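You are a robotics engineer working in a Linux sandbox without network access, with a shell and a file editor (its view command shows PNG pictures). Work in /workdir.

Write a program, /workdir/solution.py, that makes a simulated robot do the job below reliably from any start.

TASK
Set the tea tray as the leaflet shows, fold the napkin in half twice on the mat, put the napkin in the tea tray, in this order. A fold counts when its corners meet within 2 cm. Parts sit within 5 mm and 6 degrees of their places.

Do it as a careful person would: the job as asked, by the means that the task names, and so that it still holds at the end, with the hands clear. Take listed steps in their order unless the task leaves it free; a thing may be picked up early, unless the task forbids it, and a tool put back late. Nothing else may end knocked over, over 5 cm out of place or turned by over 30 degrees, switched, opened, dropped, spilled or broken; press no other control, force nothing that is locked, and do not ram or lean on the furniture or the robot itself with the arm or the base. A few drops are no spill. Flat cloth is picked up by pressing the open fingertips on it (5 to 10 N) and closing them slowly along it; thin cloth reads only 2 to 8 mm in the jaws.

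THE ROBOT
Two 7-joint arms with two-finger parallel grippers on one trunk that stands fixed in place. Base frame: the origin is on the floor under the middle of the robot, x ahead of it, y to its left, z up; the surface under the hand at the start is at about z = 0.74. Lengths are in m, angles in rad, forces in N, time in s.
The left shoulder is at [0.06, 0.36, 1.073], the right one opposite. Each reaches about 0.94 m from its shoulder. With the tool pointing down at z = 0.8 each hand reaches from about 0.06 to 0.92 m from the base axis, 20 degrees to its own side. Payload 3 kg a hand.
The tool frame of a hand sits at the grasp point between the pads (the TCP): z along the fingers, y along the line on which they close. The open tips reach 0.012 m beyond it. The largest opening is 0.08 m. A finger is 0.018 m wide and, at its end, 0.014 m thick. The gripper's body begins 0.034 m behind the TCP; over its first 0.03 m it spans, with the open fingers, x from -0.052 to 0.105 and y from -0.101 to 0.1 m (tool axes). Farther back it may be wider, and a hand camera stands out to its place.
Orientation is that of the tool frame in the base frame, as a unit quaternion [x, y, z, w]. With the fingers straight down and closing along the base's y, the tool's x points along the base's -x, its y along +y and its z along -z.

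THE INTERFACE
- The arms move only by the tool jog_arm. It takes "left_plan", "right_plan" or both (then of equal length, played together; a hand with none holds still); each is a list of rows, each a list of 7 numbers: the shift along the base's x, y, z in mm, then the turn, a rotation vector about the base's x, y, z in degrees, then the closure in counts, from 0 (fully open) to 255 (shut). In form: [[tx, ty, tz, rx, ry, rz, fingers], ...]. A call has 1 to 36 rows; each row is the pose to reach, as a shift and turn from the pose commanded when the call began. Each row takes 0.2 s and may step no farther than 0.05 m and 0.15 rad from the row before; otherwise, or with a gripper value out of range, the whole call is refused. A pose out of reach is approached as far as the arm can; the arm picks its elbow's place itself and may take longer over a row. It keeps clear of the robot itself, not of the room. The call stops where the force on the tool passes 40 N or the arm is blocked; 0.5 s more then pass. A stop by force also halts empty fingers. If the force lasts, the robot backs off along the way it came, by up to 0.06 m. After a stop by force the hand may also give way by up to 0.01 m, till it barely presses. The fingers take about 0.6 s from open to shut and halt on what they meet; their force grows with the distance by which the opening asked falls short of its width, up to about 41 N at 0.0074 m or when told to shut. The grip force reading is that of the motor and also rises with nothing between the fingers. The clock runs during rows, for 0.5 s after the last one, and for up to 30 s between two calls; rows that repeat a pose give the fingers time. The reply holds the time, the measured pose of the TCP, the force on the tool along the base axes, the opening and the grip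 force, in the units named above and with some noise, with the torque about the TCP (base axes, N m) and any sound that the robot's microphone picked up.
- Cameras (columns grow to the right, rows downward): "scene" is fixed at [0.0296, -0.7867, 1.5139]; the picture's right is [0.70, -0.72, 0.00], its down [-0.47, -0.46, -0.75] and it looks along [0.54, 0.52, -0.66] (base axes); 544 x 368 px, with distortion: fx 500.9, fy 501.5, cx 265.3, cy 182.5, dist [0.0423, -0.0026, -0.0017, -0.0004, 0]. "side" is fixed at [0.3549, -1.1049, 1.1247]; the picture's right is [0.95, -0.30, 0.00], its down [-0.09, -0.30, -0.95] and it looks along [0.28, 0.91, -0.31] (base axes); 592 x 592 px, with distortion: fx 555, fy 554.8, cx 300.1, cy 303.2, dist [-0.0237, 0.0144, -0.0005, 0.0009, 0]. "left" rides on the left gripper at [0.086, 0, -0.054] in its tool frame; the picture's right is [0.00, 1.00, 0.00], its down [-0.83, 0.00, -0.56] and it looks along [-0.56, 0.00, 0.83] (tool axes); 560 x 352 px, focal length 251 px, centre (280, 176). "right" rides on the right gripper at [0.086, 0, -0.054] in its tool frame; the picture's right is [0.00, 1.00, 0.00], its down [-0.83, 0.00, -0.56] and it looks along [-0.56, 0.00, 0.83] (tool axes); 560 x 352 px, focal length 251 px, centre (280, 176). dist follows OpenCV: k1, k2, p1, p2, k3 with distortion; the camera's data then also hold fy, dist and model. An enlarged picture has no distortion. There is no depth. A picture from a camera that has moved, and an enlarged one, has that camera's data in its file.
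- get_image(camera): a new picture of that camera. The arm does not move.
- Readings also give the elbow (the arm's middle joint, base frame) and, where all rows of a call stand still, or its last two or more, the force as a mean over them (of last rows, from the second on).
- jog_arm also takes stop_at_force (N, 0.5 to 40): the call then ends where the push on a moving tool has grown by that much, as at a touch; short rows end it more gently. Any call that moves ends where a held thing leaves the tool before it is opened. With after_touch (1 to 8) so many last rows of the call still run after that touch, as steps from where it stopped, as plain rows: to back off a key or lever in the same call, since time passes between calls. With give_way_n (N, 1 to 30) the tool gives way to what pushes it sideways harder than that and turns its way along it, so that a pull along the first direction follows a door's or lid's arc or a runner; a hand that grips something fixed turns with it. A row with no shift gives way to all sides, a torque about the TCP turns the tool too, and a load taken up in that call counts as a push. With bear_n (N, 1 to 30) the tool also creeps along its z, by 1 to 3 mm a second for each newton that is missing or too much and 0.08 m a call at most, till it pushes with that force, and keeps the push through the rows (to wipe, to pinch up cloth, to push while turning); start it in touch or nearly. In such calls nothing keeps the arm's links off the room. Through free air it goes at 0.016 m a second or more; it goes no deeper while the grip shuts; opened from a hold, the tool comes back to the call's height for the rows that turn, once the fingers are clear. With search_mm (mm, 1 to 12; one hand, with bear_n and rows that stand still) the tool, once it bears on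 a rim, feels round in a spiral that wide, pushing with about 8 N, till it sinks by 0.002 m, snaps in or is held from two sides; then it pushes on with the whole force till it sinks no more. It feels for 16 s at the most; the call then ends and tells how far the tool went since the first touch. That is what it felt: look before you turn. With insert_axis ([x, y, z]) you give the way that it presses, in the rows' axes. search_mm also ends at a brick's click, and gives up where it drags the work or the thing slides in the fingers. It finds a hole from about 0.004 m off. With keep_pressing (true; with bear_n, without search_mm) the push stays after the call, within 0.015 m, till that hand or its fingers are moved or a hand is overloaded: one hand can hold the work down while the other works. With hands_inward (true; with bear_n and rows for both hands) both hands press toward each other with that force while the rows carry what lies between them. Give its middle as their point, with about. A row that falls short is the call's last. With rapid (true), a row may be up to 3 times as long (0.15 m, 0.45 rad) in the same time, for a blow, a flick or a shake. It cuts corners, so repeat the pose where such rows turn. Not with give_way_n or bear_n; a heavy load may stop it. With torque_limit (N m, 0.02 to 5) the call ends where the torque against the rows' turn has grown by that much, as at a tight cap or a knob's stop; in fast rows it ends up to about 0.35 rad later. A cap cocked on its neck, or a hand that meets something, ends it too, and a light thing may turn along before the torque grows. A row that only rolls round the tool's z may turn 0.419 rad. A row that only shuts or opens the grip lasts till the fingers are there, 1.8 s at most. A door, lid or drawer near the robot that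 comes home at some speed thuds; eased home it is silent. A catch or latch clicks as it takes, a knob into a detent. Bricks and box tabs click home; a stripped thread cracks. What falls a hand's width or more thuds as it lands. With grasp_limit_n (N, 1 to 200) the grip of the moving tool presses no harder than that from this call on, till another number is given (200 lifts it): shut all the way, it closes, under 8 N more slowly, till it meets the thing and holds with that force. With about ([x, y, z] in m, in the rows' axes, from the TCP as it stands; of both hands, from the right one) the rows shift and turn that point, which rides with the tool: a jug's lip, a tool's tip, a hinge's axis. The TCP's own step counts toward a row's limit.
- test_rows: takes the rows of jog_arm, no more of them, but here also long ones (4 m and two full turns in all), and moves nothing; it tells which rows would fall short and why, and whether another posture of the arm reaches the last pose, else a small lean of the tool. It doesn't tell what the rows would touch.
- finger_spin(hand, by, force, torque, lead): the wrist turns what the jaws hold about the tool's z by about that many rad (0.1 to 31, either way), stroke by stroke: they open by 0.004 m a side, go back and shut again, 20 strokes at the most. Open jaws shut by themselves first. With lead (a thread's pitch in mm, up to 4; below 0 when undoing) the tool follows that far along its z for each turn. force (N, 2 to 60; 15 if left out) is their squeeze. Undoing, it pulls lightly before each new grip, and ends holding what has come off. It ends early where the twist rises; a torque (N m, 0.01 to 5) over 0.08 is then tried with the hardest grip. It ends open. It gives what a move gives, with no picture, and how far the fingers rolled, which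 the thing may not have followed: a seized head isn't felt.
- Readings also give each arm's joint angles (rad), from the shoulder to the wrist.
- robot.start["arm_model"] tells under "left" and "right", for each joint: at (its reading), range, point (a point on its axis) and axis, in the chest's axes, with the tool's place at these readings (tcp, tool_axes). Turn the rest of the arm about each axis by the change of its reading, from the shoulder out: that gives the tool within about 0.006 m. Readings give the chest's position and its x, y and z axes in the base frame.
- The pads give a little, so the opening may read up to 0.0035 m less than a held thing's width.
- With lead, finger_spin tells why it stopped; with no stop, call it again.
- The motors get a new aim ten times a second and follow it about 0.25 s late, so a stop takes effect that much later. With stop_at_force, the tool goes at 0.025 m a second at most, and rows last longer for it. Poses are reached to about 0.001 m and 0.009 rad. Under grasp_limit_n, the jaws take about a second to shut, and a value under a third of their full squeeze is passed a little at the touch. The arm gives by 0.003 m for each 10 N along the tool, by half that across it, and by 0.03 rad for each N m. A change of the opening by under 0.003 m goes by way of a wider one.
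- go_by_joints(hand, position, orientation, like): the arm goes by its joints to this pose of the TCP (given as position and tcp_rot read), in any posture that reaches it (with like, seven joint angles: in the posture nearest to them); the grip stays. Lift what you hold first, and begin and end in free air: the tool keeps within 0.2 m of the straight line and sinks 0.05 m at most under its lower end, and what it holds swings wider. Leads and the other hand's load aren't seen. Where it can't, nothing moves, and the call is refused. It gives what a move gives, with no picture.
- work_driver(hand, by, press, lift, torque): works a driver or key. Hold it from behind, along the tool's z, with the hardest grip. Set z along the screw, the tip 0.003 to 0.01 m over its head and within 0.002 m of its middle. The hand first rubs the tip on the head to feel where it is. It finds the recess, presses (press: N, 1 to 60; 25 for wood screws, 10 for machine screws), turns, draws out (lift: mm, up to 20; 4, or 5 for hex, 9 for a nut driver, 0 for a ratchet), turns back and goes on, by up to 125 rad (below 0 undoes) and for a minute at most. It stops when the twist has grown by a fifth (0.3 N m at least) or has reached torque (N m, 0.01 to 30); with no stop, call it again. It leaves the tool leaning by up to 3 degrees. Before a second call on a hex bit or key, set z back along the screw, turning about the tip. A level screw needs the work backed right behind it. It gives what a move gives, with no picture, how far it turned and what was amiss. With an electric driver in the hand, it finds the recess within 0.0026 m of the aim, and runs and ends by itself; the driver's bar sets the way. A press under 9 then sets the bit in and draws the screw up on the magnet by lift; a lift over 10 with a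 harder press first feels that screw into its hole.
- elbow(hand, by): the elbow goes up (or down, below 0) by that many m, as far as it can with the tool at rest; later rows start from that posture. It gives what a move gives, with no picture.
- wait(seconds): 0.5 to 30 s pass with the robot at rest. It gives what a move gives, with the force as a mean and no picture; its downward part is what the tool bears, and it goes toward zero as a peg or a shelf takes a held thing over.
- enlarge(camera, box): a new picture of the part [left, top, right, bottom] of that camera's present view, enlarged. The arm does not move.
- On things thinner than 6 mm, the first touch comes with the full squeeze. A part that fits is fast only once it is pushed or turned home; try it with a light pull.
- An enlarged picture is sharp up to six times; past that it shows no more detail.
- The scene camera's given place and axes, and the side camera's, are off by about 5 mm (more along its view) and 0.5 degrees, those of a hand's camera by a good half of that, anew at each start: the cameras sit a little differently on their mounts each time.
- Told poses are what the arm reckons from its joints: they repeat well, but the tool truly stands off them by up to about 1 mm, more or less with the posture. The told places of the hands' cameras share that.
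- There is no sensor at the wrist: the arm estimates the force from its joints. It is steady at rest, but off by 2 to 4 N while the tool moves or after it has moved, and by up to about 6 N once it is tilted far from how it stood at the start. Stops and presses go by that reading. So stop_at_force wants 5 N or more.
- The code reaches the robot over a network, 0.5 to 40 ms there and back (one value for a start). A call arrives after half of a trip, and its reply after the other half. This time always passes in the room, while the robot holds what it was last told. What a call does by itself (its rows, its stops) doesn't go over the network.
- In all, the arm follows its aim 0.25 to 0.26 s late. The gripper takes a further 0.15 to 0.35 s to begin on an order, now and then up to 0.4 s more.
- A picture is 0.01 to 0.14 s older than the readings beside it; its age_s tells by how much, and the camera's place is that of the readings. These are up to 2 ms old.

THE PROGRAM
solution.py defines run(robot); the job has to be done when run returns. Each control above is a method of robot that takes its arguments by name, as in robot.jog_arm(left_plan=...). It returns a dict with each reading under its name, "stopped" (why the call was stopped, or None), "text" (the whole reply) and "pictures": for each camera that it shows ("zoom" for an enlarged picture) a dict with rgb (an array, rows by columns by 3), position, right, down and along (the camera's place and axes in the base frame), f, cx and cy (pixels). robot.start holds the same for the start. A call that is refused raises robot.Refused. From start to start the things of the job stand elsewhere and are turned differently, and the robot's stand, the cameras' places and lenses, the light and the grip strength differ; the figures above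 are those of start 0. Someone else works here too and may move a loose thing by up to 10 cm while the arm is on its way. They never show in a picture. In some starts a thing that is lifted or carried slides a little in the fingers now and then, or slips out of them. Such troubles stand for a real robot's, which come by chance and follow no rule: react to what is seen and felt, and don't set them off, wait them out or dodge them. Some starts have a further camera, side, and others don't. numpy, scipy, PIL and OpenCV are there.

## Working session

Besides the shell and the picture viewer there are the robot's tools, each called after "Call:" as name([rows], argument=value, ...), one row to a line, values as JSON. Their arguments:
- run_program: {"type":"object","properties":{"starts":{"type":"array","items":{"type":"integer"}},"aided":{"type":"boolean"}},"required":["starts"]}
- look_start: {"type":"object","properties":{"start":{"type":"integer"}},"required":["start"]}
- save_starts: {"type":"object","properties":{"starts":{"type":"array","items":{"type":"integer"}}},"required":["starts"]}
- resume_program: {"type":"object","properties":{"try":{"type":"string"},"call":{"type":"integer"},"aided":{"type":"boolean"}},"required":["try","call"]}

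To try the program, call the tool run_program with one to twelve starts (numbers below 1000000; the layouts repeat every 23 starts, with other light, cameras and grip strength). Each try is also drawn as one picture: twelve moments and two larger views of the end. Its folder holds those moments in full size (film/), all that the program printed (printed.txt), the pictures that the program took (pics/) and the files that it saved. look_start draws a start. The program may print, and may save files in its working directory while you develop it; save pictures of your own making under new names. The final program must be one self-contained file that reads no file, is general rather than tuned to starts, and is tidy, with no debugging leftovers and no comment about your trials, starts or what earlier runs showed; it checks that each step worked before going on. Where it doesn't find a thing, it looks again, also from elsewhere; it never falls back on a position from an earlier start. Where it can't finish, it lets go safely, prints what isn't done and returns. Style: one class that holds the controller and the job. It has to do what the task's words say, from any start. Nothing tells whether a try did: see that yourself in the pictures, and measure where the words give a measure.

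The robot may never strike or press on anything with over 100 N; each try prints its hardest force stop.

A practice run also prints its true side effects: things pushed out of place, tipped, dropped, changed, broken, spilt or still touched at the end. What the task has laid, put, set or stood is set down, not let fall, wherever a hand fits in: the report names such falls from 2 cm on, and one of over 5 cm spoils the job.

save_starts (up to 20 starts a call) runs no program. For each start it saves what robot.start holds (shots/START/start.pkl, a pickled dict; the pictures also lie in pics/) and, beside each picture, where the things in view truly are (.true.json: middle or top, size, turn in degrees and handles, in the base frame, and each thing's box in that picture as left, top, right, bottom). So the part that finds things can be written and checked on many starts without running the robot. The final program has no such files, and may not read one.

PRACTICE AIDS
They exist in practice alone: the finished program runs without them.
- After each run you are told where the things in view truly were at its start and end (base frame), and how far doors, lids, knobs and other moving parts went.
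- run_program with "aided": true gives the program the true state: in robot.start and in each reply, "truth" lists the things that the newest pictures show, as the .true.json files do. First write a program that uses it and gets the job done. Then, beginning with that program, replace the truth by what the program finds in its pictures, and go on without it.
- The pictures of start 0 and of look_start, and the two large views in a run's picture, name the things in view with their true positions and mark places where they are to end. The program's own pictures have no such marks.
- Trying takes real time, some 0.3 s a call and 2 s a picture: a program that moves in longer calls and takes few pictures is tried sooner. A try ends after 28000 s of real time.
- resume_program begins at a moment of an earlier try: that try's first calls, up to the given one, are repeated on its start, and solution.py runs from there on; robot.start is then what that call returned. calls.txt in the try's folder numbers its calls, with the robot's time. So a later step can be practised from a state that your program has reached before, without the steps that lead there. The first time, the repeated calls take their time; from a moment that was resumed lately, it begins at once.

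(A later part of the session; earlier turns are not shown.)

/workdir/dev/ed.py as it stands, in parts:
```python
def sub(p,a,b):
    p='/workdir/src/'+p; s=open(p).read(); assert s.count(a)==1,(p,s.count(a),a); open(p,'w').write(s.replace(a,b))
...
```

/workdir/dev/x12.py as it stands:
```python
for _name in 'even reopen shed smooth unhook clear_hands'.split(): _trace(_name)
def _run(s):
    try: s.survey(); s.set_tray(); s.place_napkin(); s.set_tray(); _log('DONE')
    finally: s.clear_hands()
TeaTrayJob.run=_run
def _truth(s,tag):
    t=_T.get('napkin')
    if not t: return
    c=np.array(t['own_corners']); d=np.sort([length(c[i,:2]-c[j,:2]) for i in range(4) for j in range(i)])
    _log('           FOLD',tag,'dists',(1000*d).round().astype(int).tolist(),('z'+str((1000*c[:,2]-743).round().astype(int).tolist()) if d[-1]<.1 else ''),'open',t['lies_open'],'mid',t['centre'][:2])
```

```bash
cd /workdir; wc -l src/*.py; cat dev/build.sh; cat dev/x7.py | head -40; grep -n "PATIENCE" src/*.py
```

```text
   160 src/1_head.py
   246 src/2_motion.py
   127 src/3_see.py
   284 src/4_survey.py
   239 src/5_tins.py
   190 src/6_cloth_see.py
   216 src/7_cloth.py
   222 src/7_fold.py
   360 src/8_run.py
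  2044 total
#!/bin/bash
cd /workdir; cat src/[0-8]*.py > dev/clean.py; cat dev/clean.py dev/tail.py "$@" > solution.py; python3 -c "import runpy;runpy.run_path(\"solution.py\")"; wc -l dev/clean.py
_c5=TeaTrayJob.call
def _c6(s,control,**k):
    if s.now['time']>CAP and control=='enlarge': raise RuntimeError('cap')
    return _c5(s,control,**k)
TeaTrayJob.call=_c6
CAP=1400
src/1_head.py:20:PATIENCE = 2400.0
src/8_run.py:6:        while self.now["time"] < PATIENCE:
src/8_run.py:324:                last_go = self.now["time"] > PATIENCE - 600
```

```bash
cd /workdir; cat src/8_run.py
```

```text
    # ---------------------------------------------------------------- spreading the napkin out

    def halve(self):
        """Works the napkin open till it lies flat, and makes the first fold; returns that fold or None."""
        strokes, treated, last, tried = 0, [], None, 0
        while self.now["time"] < PATIENCE:
            cloth = self.look_at_napkin()
            share, tucked = cloth["area"] / NAPKIN ** 2, tried < 30 and self.tucked(cloth, 0.85 - 0.003 * tried)
            edges = self.middles(cloth) if not tucked and share > max(0.995 - 0.005 * tried, 0.93) else []
            if edges:
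                plan, fold = self.fold_first(cloth, edges)
                if fold:
                    return fold
                strokes += 1
                if strokes < 8 and (plan or self.recentre(cloth)):
                    continue
            if share > 0.7 and strokes < (8 if share > 0.93 else 4 if last == "square" or share > 0.86 else 2):
                strokes, tried = strokes + 1, tried + 1
                if self.smooth(cloth, treated) or self.recentre(cloth):
                    continue
            if last in ("triangle", "sheet") and self.part_layers(cloth):
                last = None
                continue
            strokes, treated, last = 0, [], self.open_out(cloth, last)
        return None

    def open_out(self, cloth, last=None):
        """Makes the most promising lay that is in reach; returns its name."""
        return next((name for name, choices in self.ways_to_open(cloth, last) if self.lay(name, cloth, choices)), None)

    def tucked(self, cloth, clear):
        """Tells whether a tip doesn't look like a corner of the plaid or, ending a short side, not clearly so."""
        quad = self.quad(cloth)
        tips = np.array([corner["tip"] for corner in quad])
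        sides = np.minimum(*(length(tips - np.roll(tips, step, 0)) for step in (1, -1)))
        return any(corner["score"] < (clear if side < NAPKIN - 0.007 else 0.66) for corner, side in zip(quad, sides))

    @staticmethod
    def far_end(cloth, way):
        """The middle of the napkin's farthest end in that direction."""
        depths = cloth["inside"] @ way
        end = cloth["inside"][depths > depths.max() - 0.005].mean(0)
        return end + (depths.max() - end @ way) * way

    def smooth(self, cloth, treated):
        """Pulls the worse diagonal long from both ends, and lays over what stands up at them.

        One that has been `treated` before is dragged by its better end, which rolls out a flap that lies under the other.
        """
        def line(tip, out, pull):
            if tip["score"] > 0.85:
                return tip["at"] + 0.022 * tip["inward"] + vec(0, 0, 0, pull)[:, None] * out
            return self.far_end(cloth, out) + vec(-0.045, 0.012, -0.03, pull - 0.03)[:, None] * out

        quad = self.quad(cloth)
        good, bad = min((sorted(quad[first::2], key=lambda tip: -tip["score"]) for first in (0, 1)),
                        key=lambda ends: length(ends[0]["at"] - ends[1]["at"]) + 0.08 * ends[1]["score"])
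        way, blunt = normed(good["at"] - bad["at"]), bad["score"] < 0.78
        short = max(0.467 - np.ptp(cloth["inside"] @ way) - 0.012 * blunt, 0)
        turn = sum(abs(way @ before) > 0.7 for before in treated) % 3
        treated.append(way)
        if blunt and turn and short < 0.035 and self.unhook(cloth, way, turn == 1):
            return True
        stretches = [[line(good, way, share * short + 0.005), line(bad, -way, (1 - share) * short + 0.005)]
                     for share in ((0, 0.5, 1) if blunt else (0.5, 0, 1))] + [[line(bad, -way, short + 0.008)]]
        start, pull = good["at"] + 0.022 * good["inward"], np.clip(2 * short + 0.025, 0.05, 0.1)
        drags = [[(start, start + share * pull * unit(heading(way) + swing))] for share in (1, 0.6) for swing in (0, 35, -35)]
        return any(map(self.stroke, drags + stretches if blunt and turn == 2 else stretches + drags))

    def unhook(self, cloth, way, may_leave):
        """Draws a corner that is bent under like a hook off the mat or, if it lies there, back on: the mat's edge pulls it open.

        The way leads from that corner across the napkin. Tells whether a stroke was made.
        """
        hook, normals = self.far_end(cloth, -way), unit(self.mat[2] + vec(0, 90, 180, 270))
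        beyond = normals @ (hook - self.mat[:2]) - np.tile(self.mat_half, 2)
        edge, options = beyond.argmax(), []
        if beyond[edge] > 0.018:
            for share, (swing, span) in itertools.product((1, 0.75, 0.5), ((0, 0.41), (40, 0.29), (-40, 0.29))):
                along = unit(heading(way) + swing)
                start, slant = hook + share * span * along, -along @ normals[edge]
                if slant > 0.45:
                    options.append((0.2 * (1 - share) - 0.05 * slant, start, (beyond[edge] + 0.03) / slant * along))
        elif may_leave:
            for edge, blend in itertools.product(np.flatnonzero(normals @ way < -0.3), (0.6, 0, -0.4)):
                along = normed(normals[edge] - blend * way)
                shift = (0.04 - beyond[edge]) / (along @ normals[edge]) * along
                brushed = max(0.01 - self.room(at_height(self.napkin + shift, CLOTH_Z + 0.01)).min(), 0)
                options.append((length(shift) + 4 * brushed + 0.04 * abs(blend - 0.6), hook + 0.035 * way, shift))
        return any(self.stroke([(start, start + shift)]) for _, start, shift in sorted(options, key=lambda option: option[0]))

    def recentre(self, cloth):
        """Drags a napkin that lies open toward the place where the hands work on it best, by two corners or else by one point.

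        Drawn by one point, it swings about a pivot behind its middle.
        """
        site = self.sites("sheet")[0][0]
        starts = np.array([tip["at"] + 0.03 * tip["inward"] for tip in self.quad(cloth)])
        middle, goal = starts.mean(0), self.footprint("sheet", site).mean(0)
        shifts = goal - starts + (starts - middle) @ axes(wrap(site[2] + 45 - heading(starts[0] - starts[2]), 0, 90))
        leading = np.argsort((shifts * (middle - starts)).sum(1))[:2]
        if length(shifts).max() > 0.025 and any(self.stroke([(starts[index], starts[index] + share * shifts[index]) for index in leading])
                                                for share in (1, 0.6)):
            return True
        index, swing, span = grid(range(8), (-65, -40, -15, 15, 40, 65), (0.04, 0.08, 0.13))
        arms = np.r_[starts, (starts + np.roll(starts, 1, 0)) / 2][index] - middle
        pulls, radii = span[:, None] * unit(heading(arms) + swing), length(arms)[:, None]
        moved = middle + arms + pulls - radii * normed(arms * (1 + NAPKIN ** 2 / 6 / radii ** 2) + pulls)
        gains = (length(middle - goal) - length(moved - goal)) * np.where(index < 4, 1, 0.6)
        return any(self.stroke([(middle + arms[best], middle + arms[best] + pulls[best])]) for best in np.argsort(-gains) if gains[best] > 0.012)

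    def triangle(self, cloth):
        """The two ends of the outline's longest span and the point farthest from it, each with the way into the cloth."""
        inside = cloth["inside"]
        hull = cv2.convexHull(inside.astype(np.float32))[:, 0].astype(float)
        spans = length(hull[:, None] - hull)
        ends = hull[list(np.unravel_index(spans.argmax(), spans.shape))]
        heights = abs((hull - ends[0]) @ unit(heading(ends[1] - ends[0]) + 90))
        tips = [dict(at=tip, inward=normed(inside[length(inside - tip) < 0.05].mean(0) - tip)) for tip in (*ends, hull[heights.argmax()])]
        return tips, spans.max() > 0.378, heights.max() > 0.17

    def part_layers(self, cloth):
        """Where the napkin is doubled along a diagonal, draws the upper tip off the lower one."""
        (_, _, apex), long, high = self.triangle(cloth)
        start = apex["at"] + 0.055 * apex["inward"]
        return long and high and cloth["area"] < 0.6 * NAPKIN ** 2 and self.stroke([(start, start - 0.08 * apex["inward"])])

    def ways_to_open(self, cloth, last):
        """The lays that may open the napkin further, the most promising first, each with its choices of grips.

        The end of a rope that hung lowest is a corner, while the end by which it was held may be none.
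        """
        def grip(tip):
            inward = normed(tip["edges"].sum(0)) if "edges" in tip else tip["inward"]
            return vec(*(tip["at"] + CORNER_DEPTH * inward), heading(inward))

        corners = [dict(corner, cost=4 * (0.9 - corner["score"])) for corner in cloth["corners"] if corner["score"] > 0.68]
        pairs, roped = [], last == "rope"
        for mixed, plain in itertools.permutations(corners, 2):
            differ = mixed["begins"] != plain["begins"]
            if np.ptp(mixed["begins"]) > 0 and differ.sum() == 1 and length(mixed["at"] - plain["at"]) < NAPKIN + 0.02:
                pairs.append((mixed["cost"] + plain["cost"], (mixed, plain) if differ[1] else (plain, mixed)))
        tips, long, high = self.triangle(cloth)
        if long:
            ends = np.array([tip["at"] for tip in tips[:2]])
            sides = [corner for corner in corners if corner["score"] > 0.85 * roped
                     and 0.12 < min(length(corner["at"] - ends)) and max(length(corner["at"] - ends)) < NAPKIN + 0.02]
            for side, end in itertools.product(sides or [dict(tips[2], cost=0.6)] * int(high and not roped), tips[:2]):
                bulk_on_right = (end["at"] - side["at"]) @ unit(grip(side)[2] + 90) > 0
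                pairs.append((side["cost"] + 0.4, (side, end) if bulk_on_right else (end, side)))
        if cloth["area"] > 0.55 * NAPKIN ** 2:
            quad, pairs, choices = self.quad(cloth), [], []
            for index in range(4):
                before, a, b, after = (quad[index - back] for back in (3, 2, 1, 0))
                cost = 4 * (0.9 - max(a["score"], b["score"])) + 1.5 * (0.9 - min(a["score"], b["score"])) + 12 * abs(0.32 - length(a["at"] - b["at"]))
                along = normed(b["at"] - a["at"])
                sides = normed(after["at"] - b["at"]), normed(before["at"] - a["at"])
                pairs.append((cost, (b, a)))
                choices.append((cost, np.array([[*(tip["at"] + 0.024 * side - 0.045 * sign * along), heading(side) + 90 * sign]
                                                for tip, side, sign in zip((b, a), sides, (1, -1))])))
            if cloth["area"] > 0.66 * NAPKIN ** 2:
                yield "square", choices
        yield "sheet", [(cost, np.array([grip(tip) for tip in pair])) for cost, pair in sorted(pairs, key=lambda pair: pair[0])[:4]]
        if long:
            yield "triangle", [(0, np.array([grip(tip) for tip in pair])) for pair in (tips[:2], tips[1::-1])]
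        costs = vec(*(tip.get("cost", 1.5) for tip in corners + tips))
        if roped:
            hung = length(np.array([tip["at"] for tip in corners + tips]) - self.left_at)
            costs = 0.3 * costs + np.minimum(25 * (hung.max() - hung), 3.5)
        yield "rope", [(cost, grip(tip)[None]) for cost, tip in zip(costs, corners + tips)]
        inner = cloth["inside"][np.argsort(length(cloth["inside"] - vec(0.55, self.mat[1])))[len(cloth["inside"]) // 20]]
        yield "rope", [(0, vec(*inner, yaw)[None]) for yaw in (0, 60, 120)]

    # ---------------------------------------------------------------- folding the napkin

    def fold_first(self, cloth, edges):
        """Lifts the flat napkin by the middles of two opposite edges and lays it down doubled; returns plan and fold."""
        options = [option for a, b, begins in edges for option in ((a, b, self.next_corner(begins, 2)), (b, a, begins))]
        choices = [(cost, np.array([placed(left, (0.002, inset, 90)), placed(right, (-0.002, inset, 90))]))
                   for cost, inset in ((0, 0.022), (1.5, 0.044)) for left, right, _ in options]
        plan = self.lay("first", cloth, choices)
        if not plan or not plan["done"]:
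            return plan, None
        begins = next(option[2] for option, (_, grips) in zip(2 * options, choices) if grips is plan["grips"])
        return plan, dict(facing=plan["site"][2], begins=begins, long=NAPKIN)

    def trim(self, fold):
        """Pulls the top layer of the doubled napkin till it lies flat, fits and lets the lower edge show; tells if it made a stroke."""
        def line(end, inside, inset, *pull):
            start = fold["tops"][end] + vec(inside, inset * (end - 1)) @ frame
            return start, start + vec(*pull) @ frame

        frame, shown, aside = axes(fold["facing"]), -fold["gaps"][:, 0], fold["gaps"][1, 1]
        worse, slack = 0 if shown[0] > shown[2] else 2, NAPKIN + 0.007 - length(fold["tops"][0] - fold["tops"][2])
        if shown[::2].min() > 0.014 and self.stroke([line(end, 0.024, 0.024, 0.006 - shown[end], aside) for end in (0, 2)]):
            return True
        if abs(aside) > 0.007:
            end = 0 if aside > 0 else 2
            lines = [line(end, 0.024, 0.024, min(0.004 - shown[end], 0), aside)]
        elif slack > 0.006:
            lines = [line(end, 0.024, 0.024, 0, (1 - end) * (slack / 2 + 0.002)) for end in (0, 2)]
        elif shown[worse] > 0.012:
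            lines = [line(worse, 0.024, 0.024, 0.006 - shown[worse], 0)]
        elif fold["widths"].max() > 0.012:
            lines = [line(2 * fold["widths"].argmax(), 0.1, 0.024, fold["widths"].max() + 0.003, 0)]
        elif shown[1] > 0.013:
            lines = [line(1, 0.024, 0, 0.009 - shown[1], 0)]
        elif shown[1] < 0.005:
            lines = [line(end, 0.11, 0.085, 0.011 - (shown[end] + shown[1]) / 2, 0) for end in (0, 2)]
        else:
            return False
        return self.stroke(lines) or (len(lines) == 2 and sum(self.stroke([one]) for one in lines) > 0)

    def quarter(self, fold):
        """Lifts the doubled napkin by the middles of its fold and of its open edge and lays it down; tells whether it did."""
        for attempt in range(14):
            if not self.read_fold(self.look_at_napkin(), fold) or abs(fold["widths"]).max() > 0.07:
                return False
            if attempt % 7 < 6 and self.trim(fold):
                continue
            if max(fold["widths"].max(), -fold["gaps"][:, 0].min()) > 0.018:
                return False
            cloth, facing = fold["cloth"], fold["facing"]
            begins, frame = self.next_corner(fold["begins"], -1), axes(facing)
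            _, far = self.fit_plaid(cloth, vec(*(fold["tops"][1] + NAPKIN / 2 * frame[0]), facing - 90), begins,
                                    (-0.033, 0.033), (-0.06, -0.024), 0.009)
            near = fold["tops"][1] + vec(0.02, fold["gaps"][1, 1] / 2) @ frame
            grips = np.array([[*(self.border(cloth, far[:2] - 0.04 * frame[0], facing) - 0.013 * frame[0]), facing + 180],
                              [*(self.border(cloth, near, facing + 180) + 0.009 * frame[0]), facing]])
            plan = self.lay("second", cloth, [(0, grips + vec(*(0.0025 * frame[1]), 0))])
            if not plan:
                return False
            if plan["done"]:
                fold.update(facing=plan["site"][2], begins=begins, long=NAPKIN / 2)
                return True
        return False

    def corner_spread(self, fold):
        """How far apart the four corners lie: from the layers and tips that show, and from how much longer or wider the top one is."""
        frame, top, (shown, right) = axes(fold["facing"]), fold["tops"][2], fold["gaps"][2]
        wider = 2 * (self.border(fold["cloth"], top + vec(0.03, 0.125) @ frame, fold["facing"] + 90) - top) @ frame[1] - NAPKIN
        spread = np.hypot(max(fold["widths"][1], 0) - min(shown, 0), max(0.7 * (wider - 0.005), 0) - min(right, 0))
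        tips = (np.array([tip for tip, _ in fold["cloth"]["tips"]]) - top) @ frame.T
        return length(tips[(length(tips) < 0.08) & (tips.min(1) < -0.01)]).max(initial=spread)

    def meets(self, fold, within):
        """Looks at the twice folded napkin; tells whether its corners meet within that distance, or None if it has lost its shape."""
        if not self.read_fold(self.look_at_napkin(toward=fold["facing"] + 225), fold) or self.corner_spread(fold) > 0.06:
            return None
        return bool(self.corner_spread(fold) < within and fold["scores"][1] > 0.7)

    def even(self, fold):
        """Works on the twice folded napkin on the mat till its four corners meet; tells whether they do.

        A stroke draws a top layer that falls short over those that show, and a drag by the closed corner lines the layers up.
        As a corner that is bent under doesn't show, this is done once in any case.
        """
        for attempt in range(5):
            meets = self.meets(fold, (0, 0.016, 0.018, 0.018, 0.018)[attempt])
            if meets is not False or attempt == 4:
                return bool(meets)
            (shown, right), frame, middle = fold["gaps"][2], axes(fold["facing"]), self.napkin.mean(0)
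            pull = vec(max(shown, fold["widths"][1] - 0.004) * (shown < -0.008), (right + 0.003) * (right < -0.012)).clip(None, 0)
            start = fold["tops"][2] + vec(0.024, 0.024) @ frame
            if length(pull) < 0.006 or self.ground(middle) != MAT_Z or not self.stroke([(start, start + pull @ frame)]):
                turns = fold["facing"] + np.arange(-105, 196, 30)
                ends = np.r_[at_height(middle + 0.19 * unit(turns), turns), at_height(self.mat[:2] + 0.08 * unit(turns), turns)]
                self.drag(fold, ends, self.mat, self.mat_half)

    def drag(self, fold, ends, area, half):
        """Draws the folded napkin by its closed corner to one of the ends, within that area, and notes how it then faces.

        In the tray it is first slid away from the rim, to make room for the outer finger.
        """
        hand, cloth, way = self.tray_hand, fold["cloth"], fold["facing"] + 45
        middle, by_rim = cloth["inside"].mean(0), self.room(at_height(self.far_end(cloth, unit(way)) + 0.02 * unit(way), 0.75)) < 0.016
        if by_rim and self.ground(middle) == TRAY_FLOOR_Z and self.stroke([(middle, middle - 0.026 * unit(way))]):
            cloth = self.look_at_napkin()
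        depths = (cloth["inside"] @ unit(way)).max() - cloth["inside"] @ unit(way)
        grip = vec(*(cloth["inside"][depths < 0.012].mean(0) - (DRAG_DEPTH - 0.008) * unit(way)), way)
        plan = self.carry_out("drag", cloth, self.plan_drag(grip, ends, area, half))
        if plan:
            place = plan["site"] if plan["done"] else vec(*self.aim[hand][:2], way + self.aim[hand][3] - plan["ways"][hand][0][3])
            self.napkin, fold["facing"] = placed(place, DRAG_OUTLINE)[:, :2], place[2] - 45

    def stow(self, fold):
        """Draws the folded napkin over the rim and slides it to the middle of its place; tells whether it lies in the tray."""
        turns, beyond = np.outer((-1, 1), (35, 50, 65, 90, 115, 130, 145)).ravel(), np.inf
        for _ in range(6):
            self.look_at_tray()
            place, middle = placed(self.tray, (*COMPARTMENT, 0)), self.napkin.mean(0)
            twist = wrap(place[2] - fold["facing"], 0, 90)
            start = middle + 0.02 * normed(place[:2] - middle)
            if beyond > 0.05 or not self.stroke([(start, place[:2] + (start - middle) @ axes(twist))], twist):
                if beyond < 0.02:
                    break
                self.drag(fold, placed(place, at_height(0.088 * unit(turns), turns)), place, COMPARTMENT_HALF)
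            else:
                fold["facing"] += twist / 2
            if self.meets(fold, 1) is None:
                return False
            corners = fold["tops"][2] + NAPKIN / 2 * vec((0, 0), (0, 1), (1, 0), (1, 1)) @ axes(fold["facing"])
            beyond = (abs((corners - place[:2]) @ axes(place[2]).T) - COMPARTMENT_HALF).max()
            if beyond < -0.002:
                break
        return beyond < 0.02

    def reopen(self, fold):
        """Draws the top layer's open corners off the others and lifts the napkin by them."""
        if not self.read_fold(self.look_at_napkin(), fold):
            return
        ends, pull = ([0, 2], (-0.08, 0)) if fold["long"] == NAPKIN else ([2], (-0.07, 0.06))
        frame = axes(fold["facing"])
        starts = [fold["tops"][end] + vec(0.024, 0.024 * (end - 1)) @ frame for end in ends]
        lines = [(start, start + pull @ frame) for start in starts]
        if self.stroke(lines) or sum(self.stroke([line]) for line in lines):
            cloth, peeled = self.look_at_napkin(), fold["tops"][ends] + pull @ frame
            self.open_out(dict(cloth, corners=[corner for corner in cloth["corners"] if length(corner["at"] - peeled).min() < 0.05]))

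    def place_napkin(self):
        """Folds the napkin twice and lays it in the tray; a fold that doesn't hold is evened or else opened and made anew."""
        while fold := self.halve():
            for _ in range(3 * self.quarter(fold)):
                last_go = self.now["time"] > PATIENCE - 600
                if not (self.even(fold) or last_go) or not self.stow(fold):
                    break
                if self.corner_spread(fold) < 0.018 and fold["scores"][1] > 0.7:
                    return
                if last_go:
                    raise RuntimeError("it lies in the tray, but its corners do not meet")
            self.reopen(fold)
        raise RuntimeError("the napkin could not be spread out and folded in time")

    # ---------------------------------------------------------------- the job

    def clear_hands(self):
        """Sets down whatever the hands still hold, opens them and takes them out of the way."""
        for hand in HANDS:
            if self.width(hand) > 0.001 and self.aim[hand][6] == 0:
                self.touch(hand, PINCH_Z)
                self.set_fingers({hand: 1000 * self.width(hand) + 14})
                self.load[hand] = None
        self.rise([hand for hand in HANDS if self.aim[hand][2] < 0.9] or HANDS[:1], 0.08)
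        if self.wall is not None:
            self.travel({hand: self.rest(hand) for hand in HANDS})

    def run(self):
        steps = [("find the things", self.survey), ("set the tray", self.set_tray),
                 ("fold the napkin twice and lay it in the tray", self.place_napkin), ("check the tray", self.set_tray)]
        try:
            while steps:
                steps[0][1]()
                del steps[0]
        except Exception as trouble:
            print(f"Not done: {', '.join(name for name, _ in steps)} ({trouble}).")
        self.clear_hands()


def run(robot):
    TeaTrayJob(robot).run()
```

```bash
cd /workdir; cat src/7_cloth.py
```

```text
    # ---------------------------------------------------------------- planning a lay

    def assignments(self, name):
        """The ways to give the holds of a lay to the hands."""
        return [(self.tray_hand,)] if name == "drag" else list(itertools.permutations(HANDS, len(LAYS[name]["holds"])))

    @staticmethod
    def handy(hand, xy, yaw):
        """The yaw, taken round to where the wrist has its range at that place."""
        return wrap(yaw, heading(xy - SHOULDER[hand][:2]) - 45 * SIDE[hand])

    @staticmethod
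    def crowding(room, wanted=0.015):
        return 20 * np.maximum(wanted - room, 0) + 200 * np.maximum(min(wanted, 0) - room, 0)

    def pinches(self, name, hold, hand, grips, wanted=0.015):
        """The poses, by flip and tilt, in which the hand can take the grips (x, y, yaw), and what each costs.

        Near its shoulder the arm is too stiff to bear gently on the mat.
        """
        lay, xy = LAYS[name], grips[..., None, None, :2]
        tilts, flips = vec(*lay["tilts"][hold]), vec(*lay["flips"])[:, None]
        yaw = self.handy(hand, xy, grips[..., None, None, 2] + flips)
        poses = pose(xy, PINCH_Z, yaw, tilts[:, None] * unit(yaw), lay["opening"])
        stiff = 12 * np.maximum(0.44 - length(xy - SHOULDER[hand][:2]), 0)
        return poses, self.crowding(self.slack({hand: poses}), wanted) + stiff + 0.0002 * ((tilts - tilts[0]) ** 2 + flips)

    def footprint(self, name, sites):
        """Points of the napkin as it lies after the lay at these sites."""
        back, front, half = LAYS[name]["covers"]
        x, y = grid(np.linspace(back, front, 5), np.linspace(-half, half, 5))
        return placed(sites[..., None, :], np.c_[x, y, 0 * x])[..., :2]

    def sites(self, name):
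        """The best frames (x, y, yaw) for a lay, with their costs: on the mat, clear of things, good for the next grips."""
        lay = LAYS[name]
        to_end = (-np.mean(lay["covers"][:2]), 0, 0)
        if name not in self.best_sites:
            x, y, yaw = grid(np.linspace(-0.12, 0.08, 11), np.linspace(-0.15, 0.15, 11), np.arange(0, 360, 15))
            sites = placed(placed(self.mat, np.c_[x, y, yaw]), to_end)
            cloth = self.footprint(name, sites)
            overhang = np.maximum((abs((cloth - self.mat[:2]) @ axes(self.mat[2]).T) - self.mat_half).max(-1) + 0.015, 0)
            off_table = np.maximum(self.table[0] - cloth, cloth - self.table[1]).max(-1)
            room = np.minimum(self.room(at_height(cloth, CLOTH_Z + 0.01)), -off_table).min(-1)
            costs = ((6 if lay["exact"] else 2) * (overhang.max(-1) + 3 * overhang.mean(-1))
                     + 0.5 * self.crowding(room, 0.04) + 0.3 * np.hypot(x, y))
            best = self.varied(sites, costs, 1500)
            sites, costs = sites[best], costs[best] + self.strain(name, sites[best])
            best = self.varied(sites, costs, 600)
            sites, costs = sites[best], costs[best]
            costs += 1.5 * np.concatenate([self.ease(lay["then"][0], placed(some[:, None], lay["then"][1:]))
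                                           for some in np.array_split(sites, 12)])
            if name == "second":
                costs += 0.3 * (1 - (unit(sites[:, 2] + 45) * normed(self.tray[:2] - sites[:, :2])).sum(1))
            if name == "first":
                for own in sites[:, 2] == np.unique(sites[:, 2])[:, None]:
                    plan = self.plan_lay("second", [(0, placed(sites[own][costs[own].argmin()], lay["then"][1:]))])
                    costs[own] += 0.6 * plan["cost"] if plan else 6
            best = self.varied(sites, costs, 200)
            costs = costs[best] - self.strain(name, sites[best])
            self.best_sites[name] = sites[best], costs - costs[0]
        return self.best_sites[name]

    @staticmethod
    def varied(sites, costs, count):
        """Picks that many cheap sites, and among them some of every yaw that is not too dear."""
        better = ((sites[:, None, 2] == sites[:, 2]) & (costs < costs[:, None])).sum(1)
        return np.argsort(costs + 15 * better / count)[:count]

    def strain(self, name, sites):
        """What the hardest end of the lay's way costs the hands at each site."""
        lay, costs = LAYS[name], {}
        ends = vec(lay["way"][0], lay["way"][-1])
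        for (hold, (aside, yaw)), hand in itertools.product(enumerate(lay["holds"]), HANDS):
            places = placed(sites[:, None, None], [(x, aside, yaw) for x in ends[:, 0]])
            yaws = self.handy(hand, places[..., :2], places[..., 2] + vec(*lay["flips"])[:, None])
            costs[hold, hand] = self.leaned(hand, pose(places, ends[:, 1], yaws), lay["tilts"][hold][:1])[1].max(-1).min(-1)
        return np.min([sum(costs[pair] for pair in enumerate(hands)) for hands in self.assignments(name)], 0)

    def ease(self, name, grips):
        """What it costs to take each of these sets of grips with room to spare."""
        return np.min([self.first_poses(name, hands, grips, 0.028)[1].min((-1, -2)) for hands in self.assignments(name)], 0)

    def leaned(self, hand, poses, tilts, ahead=None):
        """The poses, each with the lean that suits it best or else raised, and what they cost; near the mat level tips are best."""
        along = [tilt * unit(poses[..., 3]) for tilt in tilts]
        outward = normed(poses[..., :2] - SHOULDER[hand][:2])
        leans = along + [along[0] + angle * outward for angle in (12, 22, 32, 44, 0, 0)]
        leans = np.stack(([] if ahead is None else [along[0] + angle * ahead for angle in (-12, 12, 22)]) + leans, -2)
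        lifts = np.r_[np.zeros(leans.shape[-2] - 2), 0.02, 0.04]
        options = pose(poses[..., None, :2], poses[..., None, 2] + lifts, poses[..., None, 3], leans, 0)
        uneven = abs((leans * unit(options[..., 3] + 90)).sum(-1)) * (options[..., 2] < 0.78)
        costs = self.crowding(self.slack({hand: options})) + 0.0001 * length(leans - along[0][..., None, :]) ** 2
        costs += 0.02 * uneven + 40 * lifts
        return pick_along(options, costs.argmin(-1)), costs.min(-1)

    def plan_lay(self, name, choices):
        """The best of the choices (cost, grips) for a lay: its site and each hand's poses from the pinch on; or None."""
        lay, options, (sites, site_costs) = LAYS[name], [], self.sites(name)
        for (cost, grips), hands in itertools.product(choices, self.assignments(name)):
            starts, start_costs = self.first_poses(name, hands, grips)
            if start_costs.min() > 1.2:
                continue
            cost += (0.5 if name == "second" else 3.5) * sum(length(grips[:, :2] - miss).min() < 0.025 for miss in self.misses)
            swing = wrap(sites[:, 2] - 90 - heading(grips[-1, :2] - grips[0, :2])) if len(hands) == 2 else 0 * site_costs
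            totals, ways = (cost + site_costs + 2e-5 * swing ** 2)[:, None, None] + start_costs, []
            for hold, hand in enumerate(hands):
                aside, yaw = lay["holds"][hold]
                aside = np.sign(aside) * min(abs(aside), length(grips[0, :2] - grips[-1, :2]) / 2 + lay["widen"])
                places = placed(sites[:, None], [(x, aside, yaw) for x, _ in lay["way"]])[:, None]
                twist = wrap(sites[:, 2] + yaw - grips[hold, 2] - swing)
                first = starts[hand][:, 0, 3] if hold == 0 else starts[hand][0, :, 3]
                yaws = (first + (swing + twist)[:, None])[..., None]
                if len(hands) == 1:
                    yaws = self.handy(hand, places[..., -1:, :2], yaws)
                way, costs = self.leaned(hand, pose(places, vec(*lay["way"])[:, 1], yaws), lay["tilts"][hold])
                if lay["leave"]:
                    left_at = shifted(way[..., -1, :], lay["leave"] * unit(sites[:, None, 2]), opening=46)
                    costs[..., -1] += self.crowding(self.slack({hand: left_at}), 0.004)
                totals = totals + np.expand_dims(costs.max(-1), 2 - hold)
                ways.append(way)
            if len(hands) == 2:
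                room = self.slack(dict(zip(hands, (ways[0][:, :, None], ways[1][:, None]))))
                totals += self.crowding(room.min(-1), 0.008)
            else:
                totals -= 0.4 * SIDE[hands[0]] * (sites[:, 1, None, None] + grips[0, 1])
            for site, *flips in np.transpose(np.unravel_index(np.argsort(totals, None)[:8], totals.shape)):
                options.append((totals[(site, *flips)], sites[site], grips,
                                {hand: [starts[hand][tuple(flips)], *ways[hold][site, flips[hold]]] for hold, hand in enumerate(hands)}))
        plans = []
        for cost, site, grips, ways in sorted(options, key=lambda option: option[0])[:16]:
            ways = self.lifted(name, ways)
            rows = self.rows({hand: way[0] for hand, way in ways.items()}, ways, 0.1, 30)
            idle = {OTHER[hand]: self.aside(OTHER[hand], own) for hand, own in rows.items() if len(rows) == 1}
            cost += self.crowding(self.slack({**rows, **idle}).min(), 0.005)
            plans.append(dict(cost=cost, site=site, grips=grips, ways=ways, idle=idle, done=False))
        return min((plan for plan in plans if plan["cost"] < 7), key=lambda plan: plan["cost"], default=None)

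    def first_poses(self, name, hands, grips, wanted=0.015):
        """The best poses for taking the grips, and their costs, by the flip of the first hand and of the second."""
        poses, costs = {}, 0
        for hold, hand in enumerate(hands):
            own, own_costs = self.pinches(name, hold, hand, grips[..., hold, :], wanted)
            others = (-3, -1) if hold == 0 else (-4, -2)
            poses[hand] = np.expand_dims(own, (others[0] - 1, others[1] - 1))
            costs = costs + np.expand_dims(own_costs, others)
        shape = (*costs.shape[:-2], -1)
        together = self.crowding(self.between(*(self.arm(hand, own) for hand, own in poses.items())), 0.004) if len(hands) == 2 else 0
        poses = {hand: np.broadcast_to(own, (*costs.shape, 7)).reshape(*shape, 7) for hand, own in poses.items()}
        costs = (costs + together).reshape(shape)
        return {hand: pick_along(own, costs.argmin(-1)) for hand, own in poses.items()}, costs.min(-1)

    def lifted(self, name, ways):
        """The ways with the poses that lead from the pinch up to where the napkin hangs, turning about the hands' middle."""
        ends = np.array([way[:2] for way in ways.values()])
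        middles, spans = ends[..., :2].mean(0), ends[0, :, :2] - ends[-1, :, :2]
        swing = wrap(heading(spans[1]) - heading(spans[0]))
        shares = vec(0, 0, 0.2, 0.4, 0.6, 0.8)
        heights = vec(0.2, 0.9, 1, 1, 1, 1) if LAYS[name]["exact"] else vec(0.1, 0.4, 0.7, 0.9, 1, 1)
        line = np.interp(shares, (0, 1), length(spans))[:, None] * unit(heading(spans[0]) + shares * swing)
        result = {}
        for hold, (hand, way) in enumerate(ways.items()):
            xy = middles[0] + shares[:, None] * (middles[1] - middles[0]) + (0.5 - hold) * line
            poses = pose(xy, way[0][2] + heights * (way[1][2] - way[0][2]), way[0][3] + shares * (way[1][3] - way[0][3]))
            result[hand] = np.array([way[0], *self.leaned(hand, poses, [way[0][4:6] @ unit(way[0][3])])[0], *way[1:]])
        return result

    def trails(self, grip, ends, area, half):
        """The curves (x, y, heading) on which the folded napkin is best drawn from the grip to one of the ends, and their costs.

        It has to swing clear of things, is not to be pushed, and is to come to lie within `half` of the frame `area`.
        """
        end, leave, arrive, out, back = grid(range(len(ends)), (-80, -40, 0, 40, 80), (-60, -30, 0, 30, 60), (0.15, 0.35, 0.6), (0.2, 0.4, 0.6, 0.85))
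        ends, span = ends[end], length(ends[end, :2] - grip[:2])
        controls = np.stack(np.broadcast_arrays(grip[:2], grip[:2] + (out * span)[:, None] * unit(grip[2] + leave),
                                                ends[:, :2] - (back * span)[:, None] * unit(ends[:, 2] + arrive), ends[:, :2]), 1)
        share, power = np.linspace(0, 1, 25)[:, None], np.arange(4)
        trails = at_height(vec(1, 3, 3, 1) * share ** power * (1 - share) ** power[::-1] @ controls, grip[2])
        for before, now in zip(trails.transpose(1, 0, 2), trails.transpose(1, 0, 2)[1:]):
            now[:, 2] = wrap(heading(now[:, :2] - before[:, :2] + DRAG_PIVOT * unit(before[:, 2])), before[:, 2])
        steps = np.diff(trails[..., :2], axis=1)
        pushed = np.maximum(0.2 * length(steps) - (steps * unit(trails[:, 1:, 2])).sum(-1), 0).sum(1)
        cloth = placed(trails[:, ::2, None], DRAG_OUTLINE)[..., :2]
        brushed = np.maximum(0.015 - self.room(at_height(cloth, 0.775), ["tray"]), 0)
        off_table = np.maximum(np.maximum(self.table[0] - cloth, cloth - self.table[1]).max(-1), 0)
        overhang = np.maximum((abs((cloth[:, -1] - area[:2]) @ axes(area[2]).T) - half).max(-1) + vec(0, 0, 0, 0, 0.018)[[*range(5)] * 2], 0)
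        far = np.maximum(length(trails[..., :2] - SHOULDER[self.tray_hand][:2]).max(1) - 0.8, 0)
        costs = (length(steps).sum(1) + 25 * pushed + 4 * (brushed + 0.5 * off_table).sum((1, 2)) + 30 * overhang.max(1) + 15 * far
                 + 0.002 * abs(np.diff(trails[..., 2])).sum(1))
        best = np.argsort(costs)[:160]
        return trails[best], costs[best]

    def plan_drag(self, grip, ends, area, half):
        """The best of the trails that the arm can follow, as the plan of a lay; or None."""
        hand, (trails, costs) = self.tray_hand, self.trails(grip, ends, area, half)
        starts, start_costs = self.first_poses("drag", [hand], grip[None] + vec(0, 0, 90))
        to_go = np.cumsum(length(np.diff(trails[:, ::-1, :2], axis=1, prepend=trails[:, -1:, :2])), 1)[:, ::-1]
        heights = np.minimum(np.interp(self.room(at_height(trails, 0.79), ["tray"]), (0.03, 0.07), (0.865, 0.815)),
                             np.interp(to_go, (0, 0.05, 0.1, 0.16), (0.778, 0.8, 0.82, 0.87)))
        wanted = starts[hand][:, 0, 3, None, None] + trails[..., 2] - grip[2]
        middle = heading(trails[..., :2] - SHOULDER[hand][:2]) - 45 * SIDE[hand]
        yaws = np.clip(wanted, middle - 146, middle + 146)
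        ways, way_costs = self.leaned(hand, pose(trails, heights, yaws)[:, :, 2::2], (0,), unit(trails[:, 2::2, 2]))
        left_at = shifted(ways[:, :, -1], LAYS["drag"]["leave"] * unit(trails[:, -1, 2]), opening=46)
        totals = (start_costs[:, :1] + costs + way_costs.max(-1) + 2 * way_costs.mean(-1)
                  + 0.0006 * abs(wanted - yaws).max(-1) ** 2 + self.crowding(self.slack({hand: left_at}), 0.002))
        plans = []
        for flip, index in np.transpose(np.unravel_index(np.argsort(totals, None)[:6], totals.shape)):
            start = starts[hand][flip, 0]
            way = {hand: np.array([start, shifted(start, z=0.03, opening=0), *ways[flip, index]])}
            rows = self.rows({hand: start}, way, 0.1, 30)
            idle = {OTHER[hand]: self.aside(OTHER[hand], rows[hand])}
            cost = totals[flip, index] + self.crowding(self.slack({**rows, **idle}).min(), 0.0)
            plans.append(dict(cost=cost, site=trails[index, -1], grips=grip[None] + vec(0, 0, 90), ways=way, idle=idle, done=False))
        return min((plan for plan in plans if plan["cost"] < 14), key=lambda plan: plan["cost"], default=None)
```

```bash
cd /workdir/dev; python3 - <<'E'
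from ed import *
sub('7_cloth.py','if plan["cost"] < 7), key','if plan["cost"] < (10 if name == "first" else 7)), key')
E
sed -i 's/^CAP=.*/CAP=1350/' x7.py; cd ..; dev/build.sh dev/c1.py dev/x12.py dev/x7.py; grep -n "10 if name" solution.py; rm -rf /tmp/src_115; cp -r src /tmp/src_115
```

```text
2044 dev/clean.py
1384:        return min((plan for plan in plans if plan["cost"] < (10 if name == "first" else 7)), key=lambda plan: plan["cost"], default=None)
```

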